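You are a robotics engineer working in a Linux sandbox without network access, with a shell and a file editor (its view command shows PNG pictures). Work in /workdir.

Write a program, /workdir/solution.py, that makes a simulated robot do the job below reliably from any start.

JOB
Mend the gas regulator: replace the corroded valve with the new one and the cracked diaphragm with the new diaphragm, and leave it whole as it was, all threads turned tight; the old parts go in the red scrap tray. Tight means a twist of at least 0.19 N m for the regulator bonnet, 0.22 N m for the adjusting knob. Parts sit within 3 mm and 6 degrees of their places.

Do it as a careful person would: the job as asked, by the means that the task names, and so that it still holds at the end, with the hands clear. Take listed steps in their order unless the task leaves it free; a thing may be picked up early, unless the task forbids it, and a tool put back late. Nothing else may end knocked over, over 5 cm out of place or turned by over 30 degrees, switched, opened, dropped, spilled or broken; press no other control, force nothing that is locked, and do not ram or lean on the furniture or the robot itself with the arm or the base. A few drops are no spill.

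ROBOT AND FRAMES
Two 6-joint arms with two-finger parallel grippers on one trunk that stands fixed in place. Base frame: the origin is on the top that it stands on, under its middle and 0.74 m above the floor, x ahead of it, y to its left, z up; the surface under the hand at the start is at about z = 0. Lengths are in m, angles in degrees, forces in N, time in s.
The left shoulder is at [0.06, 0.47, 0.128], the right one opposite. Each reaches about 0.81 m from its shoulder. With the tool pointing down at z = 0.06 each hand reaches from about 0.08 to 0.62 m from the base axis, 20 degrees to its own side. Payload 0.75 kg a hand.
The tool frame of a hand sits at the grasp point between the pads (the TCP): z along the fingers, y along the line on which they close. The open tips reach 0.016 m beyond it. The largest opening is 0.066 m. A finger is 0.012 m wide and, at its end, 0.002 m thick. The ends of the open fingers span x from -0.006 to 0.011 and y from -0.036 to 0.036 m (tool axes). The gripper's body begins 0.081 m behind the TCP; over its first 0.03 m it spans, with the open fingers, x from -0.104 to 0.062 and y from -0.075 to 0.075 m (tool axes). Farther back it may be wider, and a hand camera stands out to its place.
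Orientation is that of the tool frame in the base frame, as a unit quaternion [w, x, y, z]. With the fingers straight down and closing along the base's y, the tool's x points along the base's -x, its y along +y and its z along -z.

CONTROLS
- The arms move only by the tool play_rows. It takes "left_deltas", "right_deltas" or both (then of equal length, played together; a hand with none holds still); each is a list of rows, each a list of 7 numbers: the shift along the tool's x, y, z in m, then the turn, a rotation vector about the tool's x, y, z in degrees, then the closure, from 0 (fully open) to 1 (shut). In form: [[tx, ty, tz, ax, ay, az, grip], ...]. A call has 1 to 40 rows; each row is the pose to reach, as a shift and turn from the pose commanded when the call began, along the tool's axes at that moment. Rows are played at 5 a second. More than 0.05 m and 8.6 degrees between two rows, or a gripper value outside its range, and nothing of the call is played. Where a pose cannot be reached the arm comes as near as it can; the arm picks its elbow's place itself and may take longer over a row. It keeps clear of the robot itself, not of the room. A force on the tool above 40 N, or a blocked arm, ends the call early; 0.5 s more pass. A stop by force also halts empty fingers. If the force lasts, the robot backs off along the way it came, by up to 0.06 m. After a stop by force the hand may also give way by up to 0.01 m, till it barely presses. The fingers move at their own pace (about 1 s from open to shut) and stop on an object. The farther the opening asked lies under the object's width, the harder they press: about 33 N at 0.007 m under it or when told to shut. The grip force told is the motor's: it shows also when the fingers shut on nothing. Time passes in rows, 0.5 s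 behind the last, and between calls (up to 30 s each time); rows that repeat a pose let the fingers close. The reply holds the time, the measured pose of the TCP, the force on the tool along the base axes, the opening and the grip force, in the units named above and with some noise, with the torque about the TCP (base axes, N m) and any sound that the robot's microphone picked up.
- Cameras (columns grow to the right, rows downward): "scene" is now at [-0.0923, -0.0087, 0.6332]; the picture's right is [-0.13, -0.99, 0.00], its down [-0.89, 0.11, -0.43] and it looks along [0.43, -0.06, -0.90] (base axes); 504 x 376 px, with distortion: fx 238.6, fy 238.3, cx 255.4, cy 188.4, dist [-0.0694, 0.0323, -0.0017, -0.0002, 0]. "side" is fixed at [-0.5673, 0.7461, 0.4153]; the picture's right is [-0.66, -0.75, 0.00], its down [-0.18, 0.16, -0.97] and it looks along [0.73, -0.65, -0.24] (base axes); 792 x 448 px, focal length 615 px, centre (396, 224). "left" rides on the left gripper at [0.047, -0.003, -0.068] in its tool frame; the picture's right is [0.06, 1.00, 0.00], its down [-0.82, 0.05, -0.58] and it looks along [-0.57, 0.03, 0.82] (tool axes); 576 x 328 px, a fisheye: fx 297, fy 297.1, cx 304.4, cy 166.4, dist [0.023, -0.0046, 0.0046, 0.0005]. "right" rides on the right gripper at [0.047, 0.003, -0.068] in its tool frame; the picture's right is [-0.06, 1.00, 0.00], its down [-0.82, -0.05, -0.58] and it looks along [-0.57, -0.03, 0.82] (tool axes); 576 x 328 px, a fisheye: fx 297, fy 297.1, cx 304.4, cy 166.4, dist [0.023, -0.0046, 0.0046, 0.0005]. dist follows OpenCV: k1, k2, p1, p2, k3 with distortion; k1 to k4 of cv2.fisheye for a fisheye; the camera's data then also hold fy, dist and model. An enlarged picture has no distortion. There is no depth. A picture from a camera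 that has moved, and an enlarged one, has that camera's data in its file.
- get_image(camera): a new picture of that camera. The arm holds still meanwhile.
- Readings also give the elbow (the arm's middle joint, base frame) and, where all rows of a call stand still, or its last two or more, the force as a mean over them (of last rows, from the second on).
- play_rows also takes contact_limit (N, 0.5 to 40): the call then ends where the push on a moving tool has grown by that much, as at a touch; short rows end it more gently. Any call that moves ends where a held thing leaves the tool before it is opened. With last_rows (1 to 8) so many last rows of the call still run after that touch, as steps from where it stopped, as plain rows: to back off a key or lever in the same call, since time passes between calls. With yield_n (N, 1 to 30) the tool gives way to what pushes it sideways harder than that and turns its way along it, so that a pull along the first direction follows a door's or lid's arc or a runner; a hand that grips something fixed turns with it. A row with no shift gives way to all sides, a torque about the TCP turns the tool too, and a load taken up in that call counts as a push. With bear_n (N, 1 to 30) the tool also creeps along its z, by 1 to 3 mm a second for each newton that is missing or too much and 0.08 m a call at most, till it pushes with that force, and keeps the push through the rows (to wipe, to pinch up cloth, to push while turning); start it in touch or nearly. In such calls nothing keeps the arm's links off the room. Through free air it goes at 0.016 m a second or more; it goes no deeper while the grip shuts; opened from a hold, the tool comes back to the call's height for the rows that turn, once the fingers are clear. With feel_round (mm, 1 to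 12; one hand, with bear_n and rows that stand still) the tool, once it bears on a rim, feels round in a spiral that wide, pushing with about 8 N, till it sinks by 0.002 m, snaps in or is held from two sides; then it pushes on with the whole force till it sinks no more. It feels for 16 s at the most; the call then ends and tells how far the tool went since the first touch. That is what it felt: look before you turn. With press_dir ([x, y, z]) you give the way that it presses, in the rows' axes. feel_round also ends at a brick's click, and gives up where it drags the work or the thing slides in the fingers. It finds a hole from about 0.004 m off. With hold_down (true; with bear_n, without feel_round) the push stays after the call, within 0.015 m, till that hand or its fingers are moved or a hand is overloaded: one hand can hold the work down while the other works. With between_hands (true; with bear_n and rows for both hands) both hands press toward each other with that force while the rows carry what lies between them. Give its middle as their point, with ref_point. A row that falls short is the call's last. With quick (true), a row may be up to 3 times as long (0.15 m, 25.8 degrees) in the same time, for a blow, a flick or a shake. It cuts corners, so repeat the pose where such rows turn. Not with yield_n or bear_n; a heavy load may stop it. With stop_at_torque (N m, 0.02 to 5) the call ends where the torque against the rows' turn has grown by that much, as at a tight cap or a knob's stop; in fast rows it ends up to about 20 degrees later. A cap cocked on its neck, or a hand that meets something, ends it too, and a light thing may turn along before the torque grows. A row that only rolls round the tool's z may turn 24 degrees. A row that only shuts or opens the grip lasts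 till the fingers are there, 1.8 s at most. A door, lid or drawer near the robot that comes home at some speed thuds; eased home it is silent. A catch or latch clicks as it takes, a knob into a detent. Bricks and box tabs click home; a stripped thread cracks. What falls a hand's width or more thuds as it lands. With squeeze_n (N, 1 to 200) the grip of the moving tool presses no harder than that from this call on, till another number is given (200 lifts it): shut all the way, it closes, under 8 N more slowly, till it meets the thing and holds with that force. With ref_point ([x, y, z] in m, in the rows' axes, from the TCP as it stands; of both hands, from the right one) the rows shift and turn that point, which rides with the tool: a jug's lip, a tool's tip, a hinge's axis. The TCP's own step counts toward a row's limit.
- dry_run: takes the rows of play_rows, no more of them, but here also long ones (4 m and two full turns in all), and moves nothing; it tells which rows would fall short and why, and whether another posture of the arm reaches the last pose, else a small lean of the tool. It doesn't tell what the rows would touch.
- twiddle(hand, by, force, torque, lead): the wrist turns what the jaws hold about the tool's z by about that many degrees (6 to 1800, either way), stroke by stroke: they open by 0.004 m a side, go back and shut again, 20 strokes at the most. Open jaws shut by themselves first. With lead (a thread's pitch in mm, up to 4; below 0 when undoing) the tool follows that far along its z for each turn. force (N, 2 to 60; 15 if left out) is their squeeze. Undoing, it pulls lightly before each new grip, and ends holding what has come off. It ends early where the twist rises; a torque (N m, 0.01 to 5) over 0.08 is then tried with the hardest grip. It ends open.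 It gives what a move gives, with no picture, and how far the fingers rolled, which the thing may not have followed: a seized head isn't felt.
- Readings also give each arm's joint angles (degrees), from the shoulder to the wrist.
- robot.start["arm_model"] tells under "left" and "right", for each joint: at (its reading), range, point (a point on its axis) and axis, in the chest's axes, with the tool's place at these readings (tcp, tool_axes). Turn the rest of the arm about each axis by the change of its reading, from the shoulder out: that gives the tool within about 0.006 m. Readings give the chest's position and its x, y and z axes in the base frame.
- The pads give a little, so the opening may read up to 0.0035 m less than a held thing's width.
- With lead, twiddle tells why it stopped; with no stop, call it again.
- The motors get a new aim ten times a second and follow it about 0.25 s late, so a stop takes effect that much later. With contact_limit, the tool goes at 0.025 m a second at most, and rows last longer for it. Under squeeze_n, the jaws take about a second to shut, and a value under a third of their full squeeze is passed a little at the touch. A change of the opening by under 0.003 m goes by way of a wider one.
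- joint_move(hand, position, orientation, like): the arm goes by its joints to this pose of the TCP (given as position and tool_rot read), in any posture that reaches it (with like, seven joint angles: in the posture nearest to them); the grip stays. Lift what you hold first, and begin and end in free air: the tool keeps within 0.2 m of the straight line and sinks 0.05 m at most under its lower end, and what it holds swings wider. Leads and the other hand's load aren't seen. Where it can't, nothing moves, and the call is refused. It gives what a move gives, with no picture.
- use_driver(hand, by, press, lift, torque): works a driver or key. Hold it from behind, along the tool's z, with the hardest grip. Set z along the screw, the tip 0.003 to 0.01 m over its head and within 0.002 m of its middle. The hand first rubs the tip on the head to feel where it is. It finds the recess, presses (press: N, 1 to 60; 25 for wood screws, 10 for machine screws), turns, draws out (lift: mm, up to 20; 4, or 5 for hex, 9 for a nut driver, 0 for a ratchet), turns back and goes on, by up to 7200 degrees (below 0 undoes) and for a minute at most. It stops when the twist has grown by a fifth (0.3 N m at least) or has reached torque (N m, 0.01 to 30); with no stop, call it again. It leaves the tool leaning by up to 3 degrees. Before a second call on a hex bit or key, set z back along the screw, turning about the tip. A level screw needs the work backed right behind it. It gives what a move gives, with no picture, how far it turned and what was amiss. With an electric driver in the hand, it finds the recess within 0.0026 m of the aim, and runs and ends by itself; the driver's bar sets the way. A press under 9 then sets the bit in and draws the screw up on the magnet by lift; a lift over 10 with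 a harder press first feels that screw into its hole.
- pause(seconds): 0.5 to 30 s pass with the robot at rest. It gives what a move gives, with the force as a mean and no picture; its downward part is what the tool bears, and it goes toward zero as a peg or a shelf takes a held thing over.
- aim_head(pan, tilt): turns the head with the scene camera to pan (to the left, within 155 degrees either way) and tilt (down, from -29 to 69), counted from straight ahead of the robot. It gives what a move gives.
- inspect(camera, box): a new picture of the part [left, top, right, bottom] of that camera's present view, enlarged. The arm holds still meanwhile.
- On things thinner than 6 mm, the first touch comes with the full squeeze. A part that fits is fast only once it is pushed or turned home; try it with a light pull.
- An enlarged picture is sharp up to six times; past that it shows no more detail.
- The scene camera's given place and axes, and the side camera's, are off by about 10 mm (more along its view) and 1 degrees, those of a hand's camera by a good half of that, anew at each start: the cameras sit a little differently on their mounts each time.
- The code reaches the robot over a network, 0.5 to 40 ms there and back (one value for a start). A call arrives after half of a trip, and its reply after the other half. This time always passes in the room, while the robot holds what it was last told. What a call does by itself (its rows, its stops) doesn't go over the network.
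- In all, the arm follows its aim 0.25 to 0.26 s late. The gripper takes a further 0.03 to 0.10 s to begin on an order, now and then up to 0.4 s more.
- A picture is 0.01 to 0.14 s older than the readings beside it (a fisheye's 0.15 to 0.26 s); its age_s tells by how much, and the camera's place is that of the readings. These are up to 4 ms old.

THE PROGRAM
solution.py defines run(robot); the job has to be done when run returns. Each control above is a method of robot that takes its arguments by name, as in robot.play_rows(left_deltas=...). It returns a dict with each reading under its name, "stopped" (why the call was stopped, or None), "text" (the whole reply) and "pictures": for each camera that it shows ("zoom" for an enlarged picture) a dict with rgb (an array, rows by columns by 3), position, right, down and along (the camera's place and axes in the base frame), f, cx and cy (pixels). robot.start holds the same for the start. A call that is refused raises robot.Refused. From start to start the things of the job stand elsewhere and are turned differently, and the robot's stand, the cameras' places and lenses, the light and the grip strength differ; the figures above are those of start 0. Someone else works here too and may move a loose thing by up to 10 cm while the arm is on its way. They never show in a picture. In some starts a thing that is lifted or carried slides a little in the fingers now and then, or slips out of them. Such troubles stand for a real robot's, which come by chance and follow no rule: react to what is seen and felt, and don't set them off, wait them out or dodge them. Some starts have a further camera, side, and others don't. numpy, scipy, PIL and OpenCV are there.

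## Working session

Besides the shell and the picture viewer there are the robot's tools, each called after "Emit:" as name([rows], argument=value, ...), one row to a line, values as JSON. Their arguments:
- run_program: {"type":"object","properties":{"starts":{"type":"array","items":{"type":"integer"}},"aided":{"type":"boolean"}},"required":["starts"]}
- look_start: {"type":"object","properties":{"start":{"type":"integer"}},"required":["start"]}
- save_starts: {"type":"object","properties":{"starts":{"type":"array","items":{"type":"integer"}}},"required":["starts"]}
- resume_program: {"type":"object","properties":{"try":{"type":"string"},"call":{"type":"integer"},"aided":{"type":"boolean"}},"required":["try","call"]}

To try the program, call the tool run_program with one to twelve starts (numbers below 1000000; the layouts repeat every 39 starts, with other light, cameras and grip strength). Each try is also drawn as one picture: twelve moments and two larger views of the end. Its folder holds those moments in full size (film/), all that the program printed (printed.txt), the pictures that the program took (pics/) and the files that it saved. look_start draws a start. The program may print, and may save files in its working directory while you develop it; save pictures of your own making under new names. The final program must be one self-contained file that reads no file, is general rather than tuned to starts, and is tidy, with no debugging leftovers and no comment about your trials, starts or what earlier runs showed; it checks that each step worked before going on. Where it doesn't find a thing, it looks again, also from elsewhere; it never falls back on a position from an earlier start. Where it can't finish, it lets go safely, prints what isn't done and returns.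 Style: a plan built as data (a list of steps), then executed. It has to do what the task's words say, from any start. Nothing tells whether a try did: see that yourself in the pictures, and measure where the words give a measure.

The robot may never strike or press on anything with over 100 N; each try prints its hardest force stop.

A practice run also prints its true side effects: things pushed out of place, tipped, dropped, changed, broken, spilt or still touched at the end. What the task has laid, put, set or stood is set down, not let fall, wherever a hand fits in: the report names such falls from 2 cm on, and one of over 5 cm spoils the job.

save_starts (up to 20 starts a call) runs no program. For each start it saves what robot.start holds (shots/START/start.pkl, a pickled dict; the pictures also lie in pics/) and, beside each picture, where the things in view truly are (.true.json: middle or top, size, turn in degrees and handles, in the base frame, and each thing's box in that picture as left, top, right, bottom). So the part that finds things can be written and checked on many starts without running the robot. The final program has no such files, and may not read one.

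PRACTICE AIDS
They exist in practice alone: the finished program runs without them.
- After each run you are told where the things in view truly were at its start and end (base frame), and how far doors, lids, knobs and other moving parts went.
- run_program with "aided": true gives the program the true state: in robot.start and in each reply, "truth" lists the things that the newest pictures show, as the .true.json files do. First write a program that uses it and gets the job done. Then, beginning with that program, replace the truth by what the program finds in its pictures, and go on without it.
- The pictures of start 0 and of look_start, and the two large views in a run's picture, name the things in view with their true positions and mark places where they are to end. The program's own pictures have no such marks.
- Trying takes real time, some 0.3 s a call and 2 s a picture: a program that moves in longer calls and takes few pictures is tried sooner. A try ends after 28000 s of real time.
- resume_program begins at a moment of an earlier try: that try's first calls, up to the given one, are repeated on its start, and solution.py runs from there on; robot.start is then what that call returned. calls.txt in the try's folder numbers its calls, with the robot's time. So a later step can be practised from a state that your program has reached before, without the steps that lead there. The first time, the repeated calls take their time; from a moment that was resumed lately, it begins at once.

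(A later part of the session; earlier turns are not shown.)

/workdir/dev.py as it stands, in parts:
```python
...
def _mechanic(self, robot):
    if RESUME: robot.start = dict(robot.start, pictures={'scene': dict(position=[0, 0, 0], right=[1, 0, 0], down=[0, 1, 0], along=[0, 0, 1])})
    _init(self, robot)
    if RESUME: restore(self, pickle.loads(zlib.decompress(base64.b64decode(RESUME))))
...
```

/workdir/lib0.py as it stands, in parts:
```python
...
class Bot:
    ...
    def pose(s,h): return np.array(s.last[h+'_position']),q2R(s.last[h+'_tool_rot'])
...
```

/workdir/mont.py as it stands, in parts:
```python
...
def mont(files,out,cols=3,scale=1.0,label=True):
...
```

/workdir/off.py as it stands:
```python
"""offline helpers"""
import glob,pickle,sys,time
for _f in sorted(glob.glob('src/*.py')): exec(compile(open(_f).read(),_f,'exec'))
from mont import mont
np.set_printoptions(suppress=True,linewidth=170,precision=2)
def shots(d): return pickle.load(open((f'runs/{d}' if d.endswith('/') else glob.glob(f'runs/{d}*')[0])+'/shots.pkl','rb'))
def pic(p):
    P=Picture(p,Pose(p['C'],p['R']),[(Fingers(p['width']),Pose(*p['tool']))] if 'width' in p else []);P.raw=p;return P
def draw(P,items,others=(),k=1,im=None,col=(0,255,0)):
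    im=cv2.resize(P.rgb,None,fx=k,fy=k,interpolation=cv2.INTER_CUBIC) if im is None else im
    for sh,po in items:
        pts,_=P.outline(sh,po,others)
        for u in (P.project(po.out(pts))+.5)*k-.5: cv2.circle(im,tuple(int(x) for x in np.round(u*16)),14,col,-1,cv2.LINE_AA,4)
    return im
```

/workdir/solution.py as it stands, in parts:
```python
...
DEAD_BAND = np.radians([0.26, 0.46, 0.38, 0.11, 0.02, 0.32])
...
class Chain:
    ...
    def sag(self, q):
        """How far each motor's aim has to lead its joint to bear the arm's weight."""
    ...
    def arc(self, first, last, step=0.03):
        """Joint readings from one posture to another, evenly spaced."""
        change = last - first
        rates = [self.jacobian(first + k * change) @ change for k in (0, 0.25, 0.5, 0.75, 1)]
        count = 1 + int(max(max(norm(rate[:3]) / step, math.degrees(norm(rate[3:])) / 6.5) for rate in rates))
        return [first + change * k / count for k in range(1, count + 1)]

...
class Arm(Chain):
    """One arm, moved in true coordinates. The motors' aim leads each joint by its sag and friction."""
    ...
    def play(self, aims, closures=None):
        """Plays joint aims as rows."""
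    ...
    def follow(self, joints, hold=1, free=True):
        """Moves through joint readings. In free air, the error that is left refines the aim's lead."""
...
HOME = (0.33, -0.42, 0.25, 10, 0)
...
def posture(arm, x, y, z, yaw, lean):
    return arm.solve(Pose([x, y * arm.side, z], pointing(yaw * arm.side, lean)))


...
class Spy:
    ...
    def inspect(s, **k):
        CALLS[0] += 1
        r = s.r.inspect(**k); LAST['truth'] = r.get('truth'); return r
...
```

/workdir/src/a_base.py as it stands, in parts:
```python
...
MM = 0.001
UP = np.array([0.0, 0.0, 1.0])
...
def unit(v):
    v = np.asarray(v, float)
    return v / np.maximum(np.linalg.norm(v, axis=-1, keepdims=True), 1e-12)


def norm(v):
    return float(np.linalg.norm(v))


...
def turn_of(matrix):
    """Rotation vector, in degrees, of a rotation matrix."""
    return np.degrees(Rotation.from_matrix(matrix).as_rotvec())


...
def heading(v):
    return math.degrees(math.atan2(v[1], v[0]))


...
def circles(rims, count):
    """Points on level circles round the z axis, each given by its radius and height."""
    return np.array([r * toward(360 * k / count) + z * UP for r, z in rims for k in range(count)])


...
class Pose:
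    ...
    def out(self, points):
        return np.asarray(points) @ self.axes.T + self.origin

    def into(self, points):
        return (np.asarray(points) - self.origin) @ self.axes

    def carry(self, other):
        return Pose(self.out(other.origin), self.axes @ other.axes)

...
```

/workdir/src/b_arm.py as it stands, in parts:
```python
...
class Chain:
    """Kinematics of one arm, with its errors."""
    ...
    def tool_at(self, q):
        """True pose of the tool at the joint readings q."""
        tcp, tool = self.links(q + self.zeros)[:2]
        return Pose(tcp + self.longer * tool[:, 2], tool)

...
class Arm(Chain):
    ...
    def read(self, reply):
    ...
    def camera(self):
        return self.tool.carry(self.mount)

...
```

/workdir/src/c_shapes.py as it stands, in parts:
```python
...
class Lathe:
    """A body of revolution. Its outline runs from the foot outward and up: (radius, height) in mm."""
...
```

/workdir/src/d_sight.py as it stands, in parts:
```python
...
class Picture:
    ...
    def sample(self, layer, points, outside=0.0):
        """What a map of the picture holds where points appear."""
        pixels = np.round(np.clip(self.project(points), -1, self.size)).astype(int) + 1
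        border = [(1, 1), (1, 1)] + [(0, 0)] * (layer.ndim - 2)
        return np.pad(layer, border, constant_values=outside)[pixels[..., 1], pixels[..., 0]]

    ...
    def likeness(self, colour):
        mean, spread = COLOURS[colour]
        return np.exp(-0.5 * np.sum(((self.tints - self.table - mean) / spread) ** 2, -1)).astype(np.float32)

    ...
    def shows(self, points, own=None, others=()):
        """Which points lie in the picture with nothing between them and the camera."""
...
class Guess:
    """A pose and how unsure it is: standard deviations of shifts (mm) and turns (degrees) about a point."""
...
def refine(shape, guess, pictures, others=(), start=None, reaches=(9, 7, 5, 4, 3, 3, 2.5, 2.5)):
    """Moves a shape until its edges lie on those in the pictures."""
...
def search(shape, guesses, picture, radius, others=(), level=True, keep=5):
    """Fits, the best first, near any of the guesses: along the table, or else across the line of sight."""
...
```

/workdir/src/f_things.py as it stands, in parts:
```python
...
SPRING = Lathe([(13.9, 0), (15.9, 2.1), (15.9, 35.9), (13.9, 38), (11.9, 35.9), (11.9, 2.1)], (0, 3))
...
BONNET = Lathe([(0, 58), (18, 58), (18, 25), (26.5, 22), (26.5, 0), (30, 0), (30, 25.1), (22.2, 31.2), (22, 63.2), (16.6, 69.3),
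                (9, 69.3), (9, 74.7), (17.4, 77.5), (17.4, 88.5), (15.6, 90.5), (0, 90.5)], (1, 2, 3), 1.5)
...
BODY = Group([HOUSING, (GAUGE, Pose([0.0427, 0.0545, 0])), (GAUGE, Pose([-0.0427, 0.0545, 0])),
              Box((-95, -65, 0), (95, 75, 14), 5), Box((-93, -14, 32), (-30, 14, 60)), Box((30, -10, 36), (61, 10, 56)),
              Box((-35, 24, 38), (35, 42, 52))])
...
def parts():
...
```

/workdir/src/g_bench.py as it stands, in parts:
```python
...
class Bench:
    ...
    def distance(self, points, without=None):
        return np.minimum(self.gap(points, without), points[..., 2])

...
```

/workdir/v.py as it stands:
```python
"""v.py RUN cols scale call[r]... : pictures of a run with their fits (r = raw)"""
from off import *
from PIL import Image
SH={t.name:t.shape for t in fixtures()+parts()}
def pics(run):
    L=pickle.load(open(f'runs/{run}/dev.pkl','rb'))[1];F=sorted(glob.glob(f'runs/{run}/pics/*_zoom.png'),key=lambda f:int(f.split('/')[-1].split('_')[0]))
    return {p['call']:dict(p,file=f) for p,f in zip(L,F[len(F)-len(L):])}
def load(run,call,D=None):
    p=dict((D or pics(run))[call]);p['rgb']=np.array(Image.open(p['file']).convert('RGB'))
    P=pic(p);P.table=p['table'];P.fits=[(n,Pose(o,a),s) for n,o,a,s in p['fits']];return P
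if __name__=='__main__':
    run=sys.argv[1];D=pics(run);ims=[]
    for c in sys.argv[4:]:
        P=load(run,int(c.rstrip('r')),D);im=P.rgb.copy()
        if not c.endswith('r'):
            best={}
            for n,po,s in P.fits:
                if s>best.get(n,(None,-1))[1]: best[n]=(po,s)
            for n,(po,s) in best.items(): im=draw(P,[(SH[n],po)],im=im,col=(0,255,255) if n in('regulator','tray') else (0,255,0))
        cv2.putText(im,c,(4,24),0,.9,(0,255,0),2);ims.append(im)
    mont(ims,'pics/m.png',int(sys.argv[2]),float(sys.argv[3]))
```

```bash
cd /workdir && cat > t14.py <<'E'
from v import *
D=pics('018_start0');PT={p.name:p for p in parts()}
for c,d in D.items():
    for n,o,a,s in d['fits'][:]:
        if n in PT and n in sys.argv[1:]:
            P=load('018_start0',c,D);part=PT[n];pose=Pose(o,a);out=[]
            for colour,rims in part.paint:
                points = circles(np.array(rims) * MM, 12)
                facing = part.shape.distance(points + 1.5 * MM * unit(pose.into(P.camera.origin) - points)) > 0.4 * MM
                points = pose.out(points[facing]);points = points[P.shows(points, (part.shape, pose), ())]
                if len(points)>=5:
                    t=P.sample(P.tints,points)-P.table
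                    out.append(f'{colour} n{len(points)} {np.median(t,0)} lo {np.percentile(t[:,2],15):.2f} share {np.mean(P.sample(P.likeness(colour), points) > 0.08):.2f}')
            print(c,n,f'{s:.2f}',*out);break
E
python3 t14.py 'new valve' bonnet spring; awk -F'[][]' '$2>=393' runs/018_start0/log.txt | grep -v '^\[[0-9]*\]      ' | grep -v 'fit reg' | cut -c1-140 | head -90
```

```text
70 new valve 0.61 brass n23 [-0.04 -0.52  0.33] lo -0.49 share 1.00 black n12 [-0.23  0.16 -0.9 ] lo -0.92 share 1.00
89 bonnet 0.36 red n6 [ 0.94 -0.03 -0.79] lo -0.82 share 1.00
155 bonnet 0.39 red n7 [ 1.02 -0.06 -0.78] lo -0.90 share 1.00
191 bonnet 0.35 red n6 [ 1.01 -0.05 -0.83] lo -0.90 share 1.00
193 bonnet 0.37 red n6 [ 1.   -0.07 -0.93] lo -1.11 share 1.00
200 bonnet 0.35 red n7 [ 1.03 -0.08 -1.03] lo -1.20 share 1.00
227 spring 0.47
250 spring 0.50
252 spring 0.53
260 spring 0.54
364 new valve 0.67 brass n12 [ 0.   -0.6   0.16] lo 0.04 share 1.00 black n12 [-0.2   0.15 -1.04] lo -1.06 share 1.00
378 new valve 0.66 brass n18 [ 0.02 -0.61 -0.29] lo -0.47 share 1.00 black n12 [-0.19  0.16 -1.49] lo -1.56 share 1.00
380 new valve 0.08 brass n18 [ 0.1  -0.84 -0.56] lo -1.00 share 0.50 black n12 [-0.13  0.1  -2.19] lo -2.32 share 0.08
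382 new valve 0.57 brass n18 [ 0.12 -0.89 -0.79] lo -1.16 share 0.61 black n12 [-0.12  0.07 -1.92] lo -2.02 share 0.58
390 new valve 0.47 brass n18 [ 0.12 -0.89 -0.77] lo -1.15 share 0.39 black n12 [-0.12  0.07 -1.9 ] lo -2.02 share 0.50
393 new valve 0.66 brass n16 [ 0.03 -0.66  0.02] lo -0.80 share 0.81 black n12 [-0.17  0.11 -1.14] lo -1.27 share 1.00
495 spring 0.60
513 spring 0.57
515 spring 0.49
527 spring 0.45
536 spring 0.53
563 spring 0.52
566 spring 0.56
634 bonnet 0.42 red n6 [ 0.95  0.01 -1.06] lo -1.31 share 1.00
660 bonnet 0.38 red n6 [ 0.99  0.04 -1.09] lo -1.51 share 1.00
662 bonnet 0.38 red n6 [ 0.92  0.04 -0.93] lo -1.12 share 1.00
683 bonnet 0.40 red n6 [ 0.93  0.04 -1.  ] lo -1.18 share 1.00
690 bonnet 0.39 red n6 [ 0.91  0.02 -0.95] lo -1.20 share 1.00
693 bonnet 0.38 red n6 [ 0.99  0.03 -1.15] lo -1.26 share 1.00
696 bonnet 0.40 red n6 [ 0.99 -0.07 -0.95] lo -1.04 share 1.00
837 bonnet 0.39 red n7 [ 0.99 -0.07 -0.96] lo -1.08 share 1.00
840 bonnet 0.39 red n7 [ 1.   -0.09 -0.98] lo -1.00 share 1.00
856 bonnet 0.38 red n6 [ 1.02 -0.06 -0.92] lo -0.95 share 1.00
[393]    see new valve n1 0.66 [238.2 -25.6  57.5] tilt 1.0@176  TRUE [0.242, -0.025, 0.069] t0
[393] STEP 11 fit the new diaphragm  real 1253s cpu 92s
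[393]   grasp new diaphragm left [299.7 130.8  24.7] yaw 37 lean 0 rise 22 cpu 1.4
[396]    see new diaphragm n1 0.66 [296.6 128.4  -0.2] tilt 0.2@96  TRUE [0.302, 0.129, 0.01] t0
[415]     creep True miss [-0.3 -0.4  0.1]
[421]     creep True miss [0.1 0.1 0.5]
[422]    see new diaphragm n1 0.62 [296.7 128.8  22.8] tilt 0.2@105 inhand [ 3.2 -0.  24.7] slant 0.2 TRUE [0.302, 0.129, 0.032] t0
[424]    see new diaphragm n1 0.53 [237.3 -24.5  93.1] tilt 0.8@136 inhand [ 3.3 -0.  24.7] slant 0.2 TRUE [0.242, -0.024, 0.103] t1
[442]     creep True miss [-0.2 -0.4  0.7]
[443]    see new diaphragm n1 0.52 [237.7 -26.5  66.3] tilt 0.3@-30 inhand [ 3.2 -0.  24.6] slant 0.1 TRUE [0.243, -0.026, 0.076] t0
[446]    see new diaphragm n1 0.60 [238.1 -26.4  66. ] tilt 0.1@142  TRUE [0.243, -0.026, 0.076] t0
[446] STEP 12 put the ring back  real 1347s cpu 96s
[446]   grasp ring right [ 368.1 -136.8   21.4] yaw 51 lean 0 rise 19 cpu 1.4
[450]    see ring n1 0.74 [ 365.7 -139.6   -0.4] tilt 0.2@-16  TRUE [0.369, -0.14, 0.006] t0
[454]     creep True miss [-0.5 -0.   0.3]
[460]     creep True miss [ 0.5 -0.4 -0.5]
[461]    see ring n1 0.69 [ 366.3 -140.5   18. ] tilt 0.3@-174 inhand [ 3.3 -0.  21. ] slant 0.2 TRUE [0.369, -0.141, 0.024] t0
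[463]    see ring n1 0.67 [234.7 -25.2  96.8] tilt 0.3@-34 inhand [ 3.4  0.  20.9] slant 0.2 TRUE [0.238, -0.024, 0.103] t0
[488]     creep True miss [-0.3 -0.4  0. ]
[489]    see ring n1 0.67 [238.3 -26.7  68.5] tilt 0.0@-65 inhand [ 3.3  0.  20.9] slant 0.2 TRUE [0.242, -0.026, 0.074] t0
[492]    see ring n1 0.61 [238.4 -26.5  68.9] tilt 0.3@-72  TRUE [0.242, -0.026, 0.075] t0
[492] STEP 13 put the spring back  real 1442s cpu 100s
[492]   grasp spring right [109.9 -91.1  42.7] yaw 93 lean 0 rise 25 cpu 1.3
[495]    see spring n1 0.60 [109.3 -95.3   1.7] tilt 0.3@-55  TRUE [0.113, -0.093, 0.019] t0
[500]     creep True miss [0.3 0.5 0.3]
[512]     creep True miss [-1.   0.2  0.6]
[513]    see spring n1 0.57 [108.4 -96.   27.4] tilt 0.8@-37 inhand [ 4.7  0.1 40.3] slant 0.4 TRUE [0.112, -0.093, 0.045] t0
[515]    see spring n1 0.49 [236.7 -29.1  91.5] tilt 0.8@108 inhand [ 4.9 -0.  40.1] slant 0.3 TRUE [0.24, -0.027, 0.109] t1
[526]     creep False miss [-0.  -0.1  3.4]
[527]    see spring n1 0.45 [238.  -27.5  70.2] tilt 1.0@-108 inhand [ 4.3  0.2 40.3] slant 1.2 TRUE [0.242, -0.027, 0.087] t1
[534]     creep True miss [-0.5  0.1  0.4]
[534]   MISHAP the spring does not go into its seat
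[536]    see spring n1 0.53 [239.9 -24.9  96.9] tilt 0.4@138 inhand [ 4.8  0.  40.4] slant 0.3 TRUE [0.244, -0.023, 0.114] t0
[562]     creep False miss [ 0.7 -0.3  1.4]
[563]    see spring n1 0.52 [239.3 -26.5  70. ] tilt 0.3@-98 inhand [ 4.7  0.1 40.3] slant 0.4 TRUE [0.244, -0.025, 0.087] t0
[566]    see spring n1 0.56 [238.9 -26.9  70. ] tilt 0.5@40  TRUE [0.243, -0.025, 0.088] t0
[566] STEP 14 put the button back  real 1609s cpu 105s
[566]   grasp button right [367.1 -47.3  24.4] yaw 42 lean 0 rise 19 cpu 1.2
[568]    see button n1 0.59 [364.2 -50.   -0.3] tilt 0.2@-37  TRUE [0.368, -0.05, 0.008] t0
[576]     creep True miss [-0.2 -0.6 -0.5]
[601]     creep True miss [ 0.9 -0.3 -0.3]
[602]    see button n1 0.47 [365.2 -50.6  18.2] tilt 0.3@-1 inhand [ 3.9 -0.  23.7] slant 0.6 TRUE [0.369, -0.051, 0.026] t0
[604]    see button n1 0.55 [237.  -26.1 110.2] tilt 0.4@50 inhand [ 3.9  0.  23.6] slant 0.5 TRUE [0.241, -0.025, 0.117] t0
[627]     creep True miss [0.2 0.4 0.5]
[628]    see button n1 0.55 [238.8 -26.  101. ] tilt 0.2@-23 inhand [ 3.9  0.  23.6] slant 0.6 TRUE [0.243, -0.025, 0.108] t0
[631]    see button n1 0.62 [238.9 -26.5 101. ] tilt 0.4@5  TRUE [0.243, -0.025, 0.108] t0
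[631] STEP 15 put the bonnet back  real 1725s cpu 109s
[631]   grasp bonnet right [ 187.2 -181.2   65.7] yaw 54 lean 0 rise 53 cpu 1.2
[634]    see bonnet n1 0.42 [ 184.7 -185.2   -0.7] tilt 0.4@-104  TRUE [0.188, -0.183, 0.035] t0
[634]    see bonnet n34 0.42 [ 184.7 -185.2   -0.7] tilt 0.4@-105  TRUE [0.188, -0.183, 0.035] t0
[645]     creep True miss [ 0.3  0.1 -0.3]
[659]     creep True miss [-0.5  0.7 -0. ]
[660]    see bonnet n1 0.38 [ 184.4 -184.    52.5] tilt 0.5@-80 inhand [ 2.6 -0.  65. ] slant 0.3 TRUE [0.187, -0.182, 0.087] t0
[660]    see bonnet n44 0.38 [ 184.4 -184.    52.5] tilt 0.5@-80 inhand [ 2.6 -0.  65. ] slant 0.3 TRUE [0.187, -0.182, 0.087] t0
[662]    see bonnet n1 0.38 [240.9 -26.7 126.1] tilt 0.3@-128 inhand [ 2.6 -0.  64.8] slant 0.4 TRUE [0.245, -0.026, 0.161] t0
[662]    see bonnet n44 0.38 [240.9 -26.7 126.1] tilt 0.3@-128 inhand [ 2.6 -0.  64.8] slant 0.4 TRUE [0.245, -0.026, 0.161] t0
[682]     creep True miss [-0.4 -0.8 -0.2]
[683]    see bonnet n1 0.40 [238.2 -27.4  83.2] tilt 0.2@111 inhand [ 2.7  0.  64.7] slant 0.4 TRUE [0.242, -0.026, 0.118] t1
[683]    see bonnet n44 0.40 [238.2 -27.4  83.2] tilt 0.2@111 inhand [ 2.7  0.  64.7] slant 0.4 TRUE [0.242, -0.026, 0.118] t1
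[689]     creep True miss [ 0.1 -0.3 -0.6]
[690]    see bonnet n1 0.39 [238.7 -26.5  63.1] tilt 0.4@-96 inhand [ 2.3  0.5 64.9] slant 0.9 TRUE [0.242, -0.025, 0.098] t0
[690]    see bonnet n44 0.39 [238.7 -26.5  63.1] tilt 0.4@-96 inhand [ 2.3  0.5 64.9] slant 0.9 TRUE [0.242, -0.025, 0.098] t0
[693]    see bonnet n1 0.38 [238.5 -26.5  63.5] tilt 0.5@-90  TRUE [0.242, -0.025, 0.098] t0
[693]    see bonnet n34 0.38 [238.5 -26.5  63.4] tilt 0.4@-96  TRUE [0.242, -0.025, 0.098] t0
[693] STEP 16 tighten the bonnet  real 1881s cpu 134s
[696]    see bonnet n1 0.40 [238.6 -25.9  63.3] tilt 0.6@30  TRUE [0.242, -0.025, 0.098] t0
[696]    see bonnet n34 0.40 [238.6 -25.9  63.2] tilt 0.6@31  TRUE [0.242, -0.025, 0.098] t0
[710]     creep True miss [ 0.6  0.  -0.7]
[739]     creep True miss [ 0.1 -0.4  0. ]
[778]     creep True miss [ 0.  -0.3 -0.3]
[825]     creep True miss [-0.2  0.  -0.7]
[837]    see bonnet n1 0.39 [239.  -26.   59.2] tilt 0.7@-44  TRUE [0.242, -0.025, 0.093] t0
[837]    see bonnet n34 0.39 [239.  -26.   59.1] tilt 0.6@-44  TRUE [0.242, -0.025, 0.093] t0
[837] STEP 17 tighten the knob  real 2227s cpu 145s
[840]    see bonnet n1 0.39 [238. -27.  59.] tilt 0.8@37  TRUE [0.242, -0.025, 0.093] t0
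[840]    see bonnet n34 0.39 [238.  -27.   58.8] tilt 0.7@43  TRUE [0.242, -0.025, 0.093] t0
[851]     creep True miss [ 0.5  0.4 -0.5]
[856]    see bonnet n1 0.38 [238.8 -25.9  58.9] tilt 0.4@32  TRUE [0.242, -0.025, 0.093] t0
[856]    see bonnet n34 0.37 [238.8 -25.9  58.8] tilt 0.4@29  TRUE [0.242, -0.025, 0.093] t0
[856] STEP 18 take the hands away  real 2260s cpu 153s
[857] END real 2267s
```

```bash
cd /workdir && python3 v.py 018_start0 3 0.9 260r 495r 566r 260 495 566
```

```text
(no output)
```

View /workdir/pics/m.png

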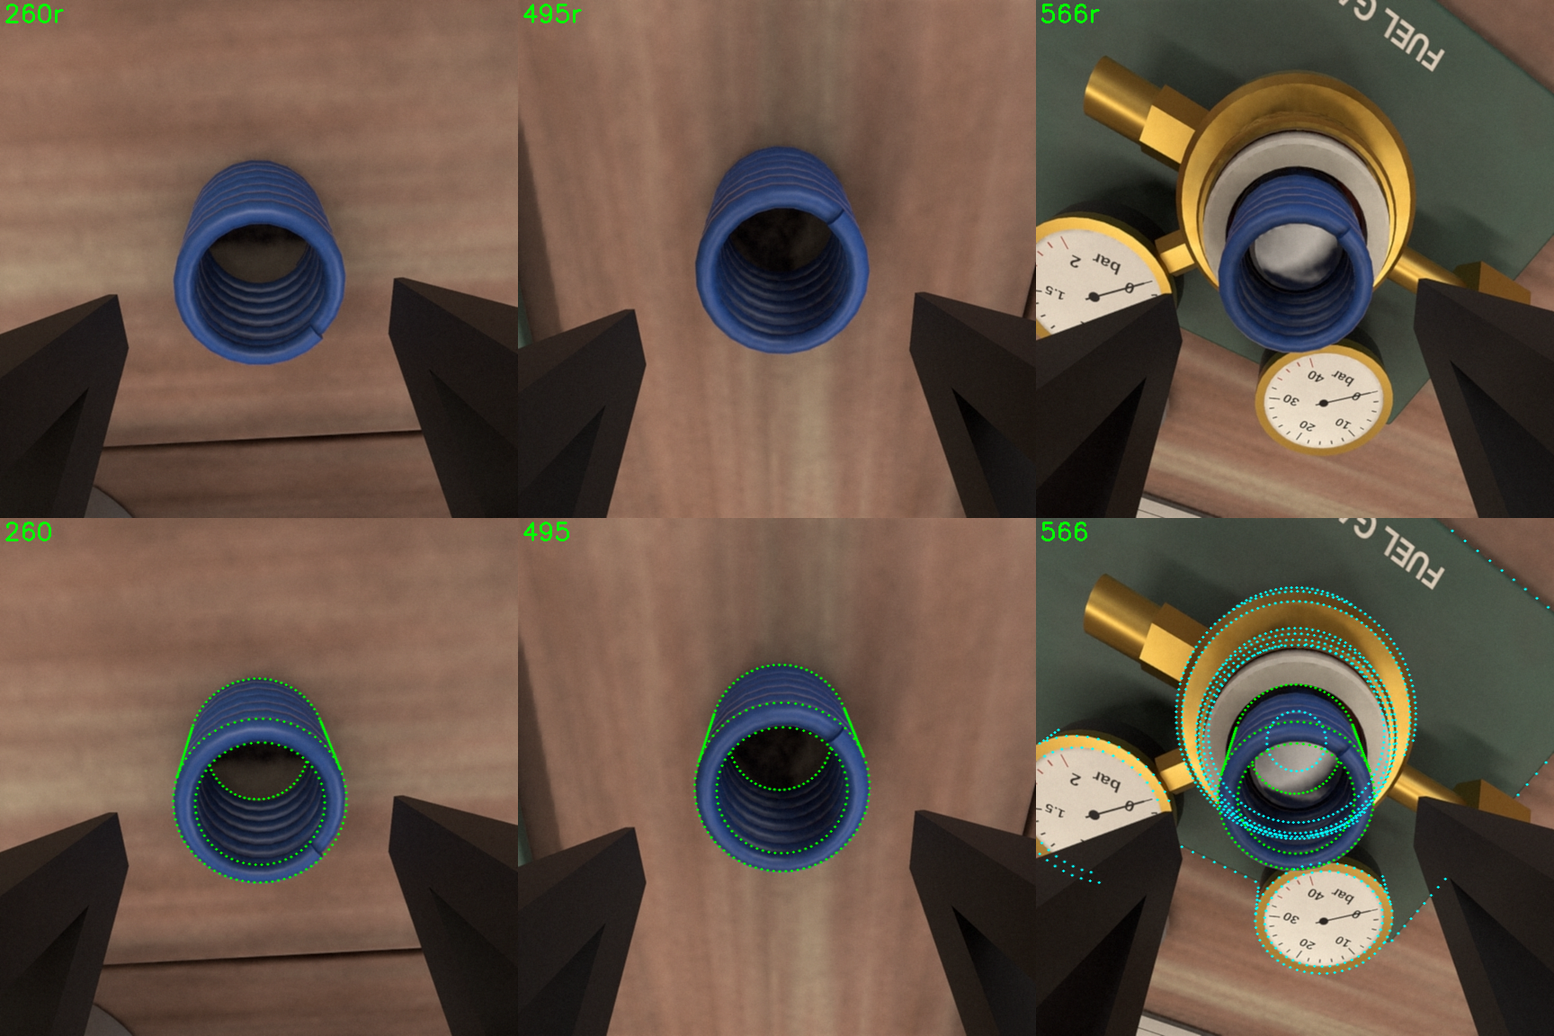

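```bash
cd /workdir && cat > t15.py <<'E'
from v import *
D=pics('018_start0');PT={p.name:p for p in parts()}
L=[(load('018_start0',c,D),z) for c,z in ((260,0),(495,0),(227,69),(566,69))]
for ro,ri,h in [(15.9,11.9,35.9),(16.05,12.0,35.9),(16.1,12.0,36),(16.1,11.9,36),(16.1,12.1,36),(16.15,12.0,36),(16,12,36.6),(16.1,11.9,36.4)]:
    S=Lathe([(14,0),(ro,2.1),(ro,h),(14,38),(ri,h),(ri,2.1)],(0,3));o=[]
    for P,z in L:
        po=[f for f in P.fits if f[0]=='spring'][0][1]
        f=refine(S,Guess(po,po.out(S.middle),(5,5,2,8,8,8)),[P]);f=refine(S,Guess(f.pose,po.out(S.middle),(5,5,2,8,8,8)),[P])
        o.append(f'{f.pose.origin[2]*1000-z:5.1f} {f.score:.2f}')
    print(ro,ri,h,*o)
E
python3 t15.py; python3 v.py 018_start0 3 0.9 200 693 527 200r 693r 527r
```

```text
15.9 11.9 35.9   1.7 0.54   1.7 0.60  -0.6 0.46   1.1 0.52
16.05 12.0 35.9   0.8 0.55   0.8 0.60  -1.4 0.45   0.2 0.52
16.1 12.0 36   0.4 0.54   0.4 0.59  -0.7 0.41  -0.1 0.50
16.1 11.9 36   0.3 0.51   0.6 0.57  -1.6 0.42   0.1 0.50
16.1 12.1 36   0.4 0.56   0.2 0.60  -1.4 0.42  -0.3 0.52
16.15 12.0 36   0.1 0.54   0.2 0.57  -0.7 0.39  -0.3 0.50
16 12 36.6   0.3 0.54   0.4 0.60  -1.6 0.44  -0.3 0.52
16.1 11.9 36.4  -0.2 0.50   0.2 0.56  -1.3 0.40  -0.3 0.51
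```

View /workdir/pics/m.png

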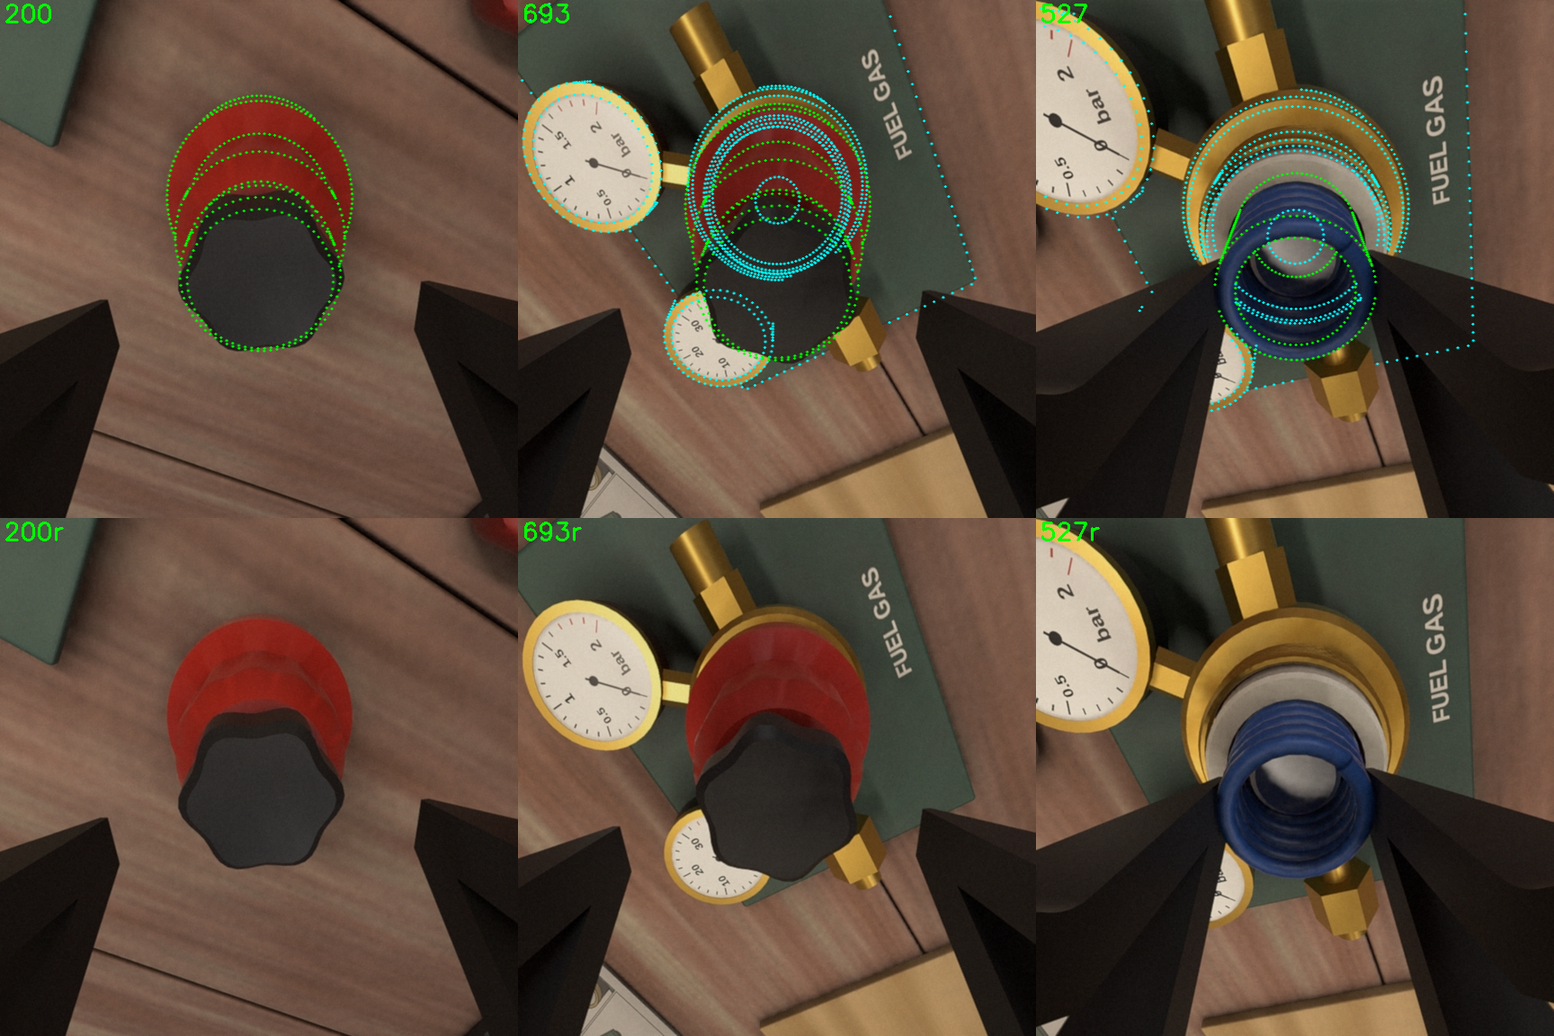

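```bash
cd /workdir && awk -F'[][]' '$2>=515 && $2<=528' runs/018_start0/log.txt | cut -c1-150; cat > t16.py <<'E'
from v import *
D=pics('018_start0');PT={p.name:p for p in parts()}
P=load('018_start0',527,D);R=[f for f in load('018_start0',515,D).fits if f[0]=='regulator'][0][1]
sp=[f for f in P.fits if f[0]=='spring'][0][1]
oth=[(SPRING,sp)]+[(PT[n].shape,R.carry(Pose(PT[n].seat*MM*UP))) for n in ('ring','new diaphragm','new valve')]
for doubt in [(9,9,.7,.1,.1,3),(9,9,3,.1,.1,3),(9,9,3,1,1,3)]:
    g=Guess(R,R.origin+.03*UP,doubt)
    for f in search(BODY,[g],P,.006,oth)+[refine(BODY,g,[P],oth)]: print(doubt,round(f.score,2),f.pose.origin*1000,round(f.pose.tilt,2),round(heading(f.pose.axes[:,0]),1))
L=[load('018_start0',c,D) for c in (89,155,191,193,200,634,660,662,683,690,693,837)]
out=BONNET.outline/MM
for dull in [(1,2,3),(1,2,3,7),(1,2,3,7,8),(1,2,3,7,8,9),(1,2,3,7,8,9,12),(1,2,3,7,8,9,12,13),(1,2,3,7,8,9,12,14),(1,2,3,7,8,9,12,13,14)]:
    S=Lathe(out,dull,1.5);sc=[];dd=[]
    for P in L:
        po=[f for f in P.fits if f[0]=='bonnet'][0][1];f=refine(S,Guess(po,po.out(S.middle),(5,5,2,8,8,8)),[P]);sc.append(f.score);dd.append(norm(f.pose.origin-po.origin)*1000)
    print(dull,np.array(sc),np.round(max(dd),1))
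E
python3 t16.py
```

```text
[515]    fit regulator 0.62 [237.7 -28.4  -1.5] yaw -93.4
[515]    see spring n1 0.49 [236.7 -29.1  91.5] tilt 0.8@108 inhand [ 4.9 -0.  40.1] slant 0.3 TRUE [0.24, -0.027, 0.109] t1
[516]       r n1 at [239.8 -21.8 130.4] err [ 0.7  1.5 -1.1] q5 1 F [1.7 6.5 0. ] Tz 0.01 w 30.7
[517]       r n1 at [239.2 -23.5 129.5] err [ 0.1 -0.3 -0.9] q5 1 F [ 1.9  5.8 -0.4] Tz 0.04 w 30.7
[518]       r n1 at [239.5 -22.8 127.9] err [0.4 0.4 1.7] q5 1 F [2.1 5.3 0.2] Tz 0.00 w 30.7
[519]       r n1 at [239.5 -23.  127.4] err [ 0.4  0.3 -0.5] q5 1 F [ 2.2  4.5 -0.1] Tz 0.02 w 30.7
[520]       r n1 at [239.5 -23.6 124.9] err [ 0.4 -0.3  1.5] q5 1 F [1.8 2.1 0. ] Tz 0.02 w 30.7
[521]       r n1 at [238.7 -23.3 126.1] err [-0.4 -0.   1.2] q5 1 F [-1.7 -4.7 -1.3] Tz 0.05 w 30.7
[522]       r n1 at [239.1 -23.6 121.1] err [-0.  -0.3 -1. ] q5 1 F [1.5 2.  1.9] Tz -0.03 w 30.7
[523]       r n1 at [238.7 -23.4 119.6] err [-0.3 -0.1  2.5] q5 1 F [ 1.3 -0.6  0.1] Tz 0.02 w 30.7
[524]       r n1 at [238.8 -23.3 115.6] err [-0.3 -0.1  0. ] q5 1 F [1.2 1.1 2.1] Tz 0.01 w 30.7
[525]       r n1 at [239.1 -23.2 110.8] err [ 0.  -0.  -0.9] q5 1 F [0.5 1.9 4.1] Tz -0.04 w 30.7
[526]       r n1 at [239.1 -23.3 110.5] err [-0.  -0.1  3.4] q5 1 F [ 0.9  0.6 11.1] Tz -0.04 w 30.7
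[526]     creep False miss [-0.  -0.1  3.4]
[527]    fit regulator 0.31 [238.9 -24.8  -0.9] yaw -93.8
[527]    see spring n1 0.45 [238.  -27.5  70.2] tilt 1.0@-108 inhand [ 4.3  0.2 40.3] slant 1.2 TRUE [0.242, -0.027, 0.087] t1
[528]       r n1 at [239.1 -23.5 111.4] err [ 0.  -0.2 -3.1] q5 1 F [ 0.   0.1 -4.3] Tz 0.04 w 30.7
(9, 9, 0.7, 0.1, 0.1, 3) 0.32 [238.92 -24.78  -0.95] 0.24 -93.8
(9, 9, 0.7, 0.1, 0.1, 3) 0.12 [241.13 -33.38  -1.78] 0.21 -93.3
(9, 9, 0.7, 0.1, 0.1, 3) 0.1 [230.01 -32.18  -1.6 ] 0.22 -93.6
(9, 9, 0.7, 0.1, 0.1, 3) 0.25 [237.94 -28.31  -1.6 ] 0.22 -93.3
(9, 9, 3, 0.1, 0.1, 3) 0.33 [238.91 -24.82  -0.74] 0.24 -93.8
(9, 9, 3, 0.1, 0.1, 3) 0.12 [241.22 -33.37  -2.38] 0.22 -93.2
(9, 9, 3, 0.1, 0.1, 3) 0.09 [230.05 -32.17  -1.83] 0.22 -93.6
(9, 9, 3, 0.1, 0.1, 3) 0.25 [237.94 -28.31  -1.6 ] 0.21 -93.3
(9, 9, 3, 1, 1, 3) 0.33 [238.83 -24.9   -0.63] 0.38 -93.8
(9, 9, 3, 1, 1, 3) 0.12 [241.12 -33.17  -2.42] 0.23 -93.3
(9, 9, 3, 1, 1, 3) 0.1 [229.61 -32.29  -1.52] 0.58 -93.5
(9, 9, 3, 1, 1, 3) 0.25 [237.93 -28.74  -1.51] 0.58 -93.3
(1, 2, 3) [0.38 0.38 0.36 0.37 0.36 0.42 0.38 0.38 0.39 0.39 0.38 0.39] 0.3
(1, 2, 3, 7) [0.39 0.4  0.37 0.38 0.38 0.44 0.39 0.38 0.4  0.4  0.39 0.4 ] 0.3
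(1, 2, 3, 7, 8) [0.39 0.42 0.37 0.39 0.39 0.45 0.39 0.38 0.41 0.41 0.4  0.41] 0.3
(1, 2, 3, 7, 8, 9) [0.39 0.41 0.36 0.39 0.38 0.43 0.37 0.37 0.39 0.39 0.39 0.42] 0.3
(1, 2, 3, 7, 8, 9, 12) [0.4  0.42 0.37 0.41 0.39 0.44 0.39 0.39 0.42 0.4  0.39 0.43] 0.3
(1, 2, 3, 7, 8, 9, 12, 13) [0.46 0.49 0.41 0.43 0.47 0.51 0.45 0.44 0.48 0.46 0.46 0.49] 0.3
(1, 2, 3, 7, 8, 9, 12, 14) [0.45 0.47 0.44 0.48 0.43 0.51 0.46 0.44 0.48 0.48 0.45 0.48] 0.4
(1, 2, 3, 7, 8, 9, 12, 13, 14) [0.54 0.6  0.52 0.54 0.55 0.64 0.59 0.54 0.59 0.57 0.58 0.58] 0.3
```

```bash
cd /workdir && cat > t17.py <<'E'
from v import *
import json
D=pics('018_start0')
print(open(D[527]['file'].replace('.png','.json')).read()[:900])
for c,d in D.items():
    if d['hand']!='scene' and 380<c<700:
        j=json.load(open(d['file'].replace('.png','.json')));ch=Chain(d['hand']);cam=ch.tool_at(d['q']).carry(ch.mount)
        R=np.c_[j['right'],j['down'],j['along']]
        print(c,d['hand'],cam.axes.T@(j['position']-cam.origin)*1000,turn_of(cam.axes.T@R),end=' | ' if c%2 else '\n')
P=load('018_start0',527,D);R=[f for f in load('018_start0',515,D).fits if f[0]=='regulator'][0][1]
f=refine(BODY,Guess(R,R.origin+.03*UP,(9,9,.7,.1,.1,3)),[P])
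R2=[f for f in load('018_start0',563,D).fits if f[0]=='regulator'][0][1]
mont([draw(P,[(BODY,R)]),draw(P,[(BODY,R2)])],'pics/m.png',2,1.2)
E
python3 t17.py | head -40
```

```text
{"position": [0.2207, -0.0672, 0.1796], "right": [-0.8869, 0.4607, 0.0344], "down": [0.3953, 0.7184, 0.5724], "along": [0.239, 0.5212, -0.8193], "f": 459.0, "cx": 288.7, "cy": 377.6, "age_s": 0.208}
382 left [-0.27  0.78 -0.12] [-0.02  0.08  0.03]
390 left [-0.09  0.44 -0.04] [-0.07  0.11  0.04]
393 left [-0.16  0.64 -0.28] [-0.08  0.05  0.08] | 396 left [-0.41  0.36 -0.01] [-0.08  0.07  0.07]
422 left [-0.39  0.43 -0.19] [-0.05  0.07 -0.  ]
424 left [-0.14  0.25 -0.08] [-0.07  0.03  0.08]
443 left [-0.35  0.44 -0.01] [-0.12  0.07  0.06] | 446 left [-0.21  0.28 -0.11] [-0.09  0.06  0.07]
450 right [-0.24 -1.63 -0.12] [-0.04  0.04  0.03]
461 right [-0.08 -1.49  0.01] [-0.01  0.05  0.04] | 463 right [ 0.16 -1.45  0.01] [ 0.01 -0.02  0.02] | 489 right [ 0.44 -1.47  0.  ] [-0.06  0.03  0.01] | 492 right [ 0.45 -1.46 -0.05] [-0.03  0.03  0.01]
495 right [ 0.56 -1.34  0.1 ] [-0.05  0.   -0.05] | 513 right [ 0.67 -1.29  0.2 ] [-0.03  0.01 -0.03] | 515 right [ 0.57 -1.66 -0.07] [-0.03  0.03  0.02] | 527 right [ 0.24 -1.43 -0.1 ] [0.03 0.03 0.  ] | 536 right [-0.6  -1.32  0.18] [0.01 0.08 0.03]
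563 right [-0.26 -1.24  0.13] [0.03 0.08 0.02] | 566 right [-0.6  -1.25  0.04] [-0.02  0.11  0.01]
568 right [-0.36 -1.58  0.11] [0.02 0.04 0.06]
602 right [-0.23 -1.8  -0.08] [-0.01  0.02  0.02]
604 right [ 0.23 -1.33  0.12] [-0.05  0.04  0.  ]
628 right [ 0.24 -1.79  0.15] [-0.04 -0.   -0.02]
631 right [ 0.21 -1.52  0.02] [-0.01  0.02  0.01] | 634 right [-0.03 -1.55  0.09] [ 0.03  0.06 -0.04]
660 right [ 0.18 -1.31  0.11] [0.01 0.02 0.06]
662 right [-0.12 -1.28  0.08] [-0.03  0.05  0.02]
683 right [ 0.04 -1.22  0.15] [-0.02  0.03  0.02] | 690 right [ 0.25 -1.72 -0.03] [-0.03  0.06  0.08]
693 right [ 0.27 -1.44 -0.08] [-0.04  0.01  0.01] | 696 right [0.18 0.56 1.26] [ 0.14 -0.05 -0.08]
```

View /workdir/pics/m.png

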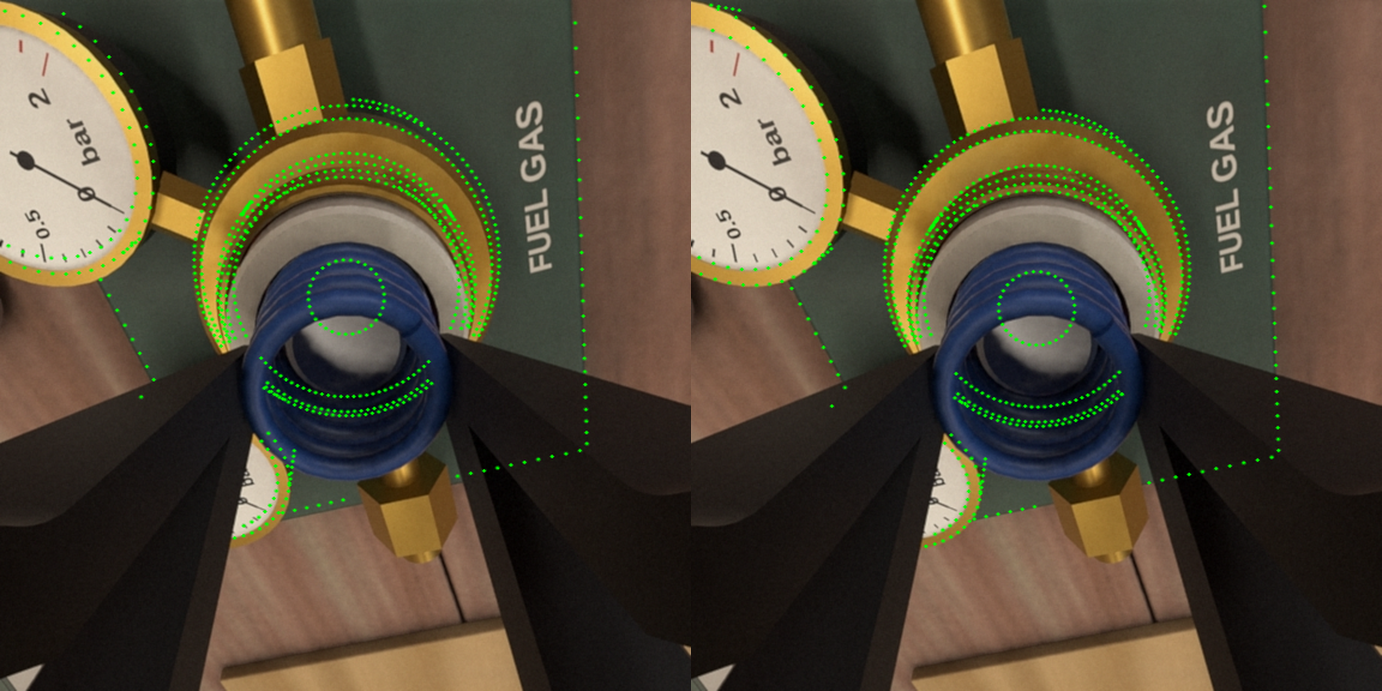

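```bash
cd /workdir
cat > x1.py <<'E'

import pickle
def run(robot):
    arms = r, l = Arm(robot, "right"), Arm(robot, "left"); r.other, l.other = l, r
    rng = np.random.default_rng(1); L = []
    class Spy:
        Refused = robot.Refused
        def play_rows(s, **k): s.r = robot.play_rows(**k); return s.r
    spy = Spy()
    def rec(a, tag): L.append(dict(tag=tag, hand=a.hand, aim=a.aim.copy(), q=a.q.copy(), F=a.force, T=a.torque, t=spy.r['time'], sag=a.sag(a.q)))
    for a in arms:
        a.robot = spy
        a.follow(a.arc(a.q, posture(a, *HOME)))
    for a in arms:
        for k, place in enumerate([(0.30, -0.25, 0.2, 40, 0), (0.22, 0.02, 0.2, 120, 0)]):
            a.follow(a.arc(a.q, posture(a, *place)), hold=0); rec(a, f'travel{k}')
            for _ in range(3): a.play([a.aim]); rec(a, f'rest{k}')
            sign = np.ones(6)
            for i in range(22):
                flip = rng.random(6) < 0.25; sign = np.where(flip, -sign, sign)
                aim = a.aim + sign * (np.radians(rng.random(6) * 0.5) * (rng.random(6) < 0.8) + flip * 2 * DEAD_BAND * rng.uniform(0.6, 1.2, 6))
                a.play([aim] * 2); rec(a, f'step{k}')
                a.play([aim] * 3); rec(a, f'still{k}')
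        a.follow(a.arc(a.q, posture(a, *HOME)))
    z = robot.inspect(camera='right', box=[100, 50, 300, 250]); print(list(z), z.get('time'), spy.r['time']); print(spy.r['text'])
    pickle.dump(L, open('j.pkl', 'wb'))
E
cat src/*.py x1.py > solution.py
```

```text
(no output)
```

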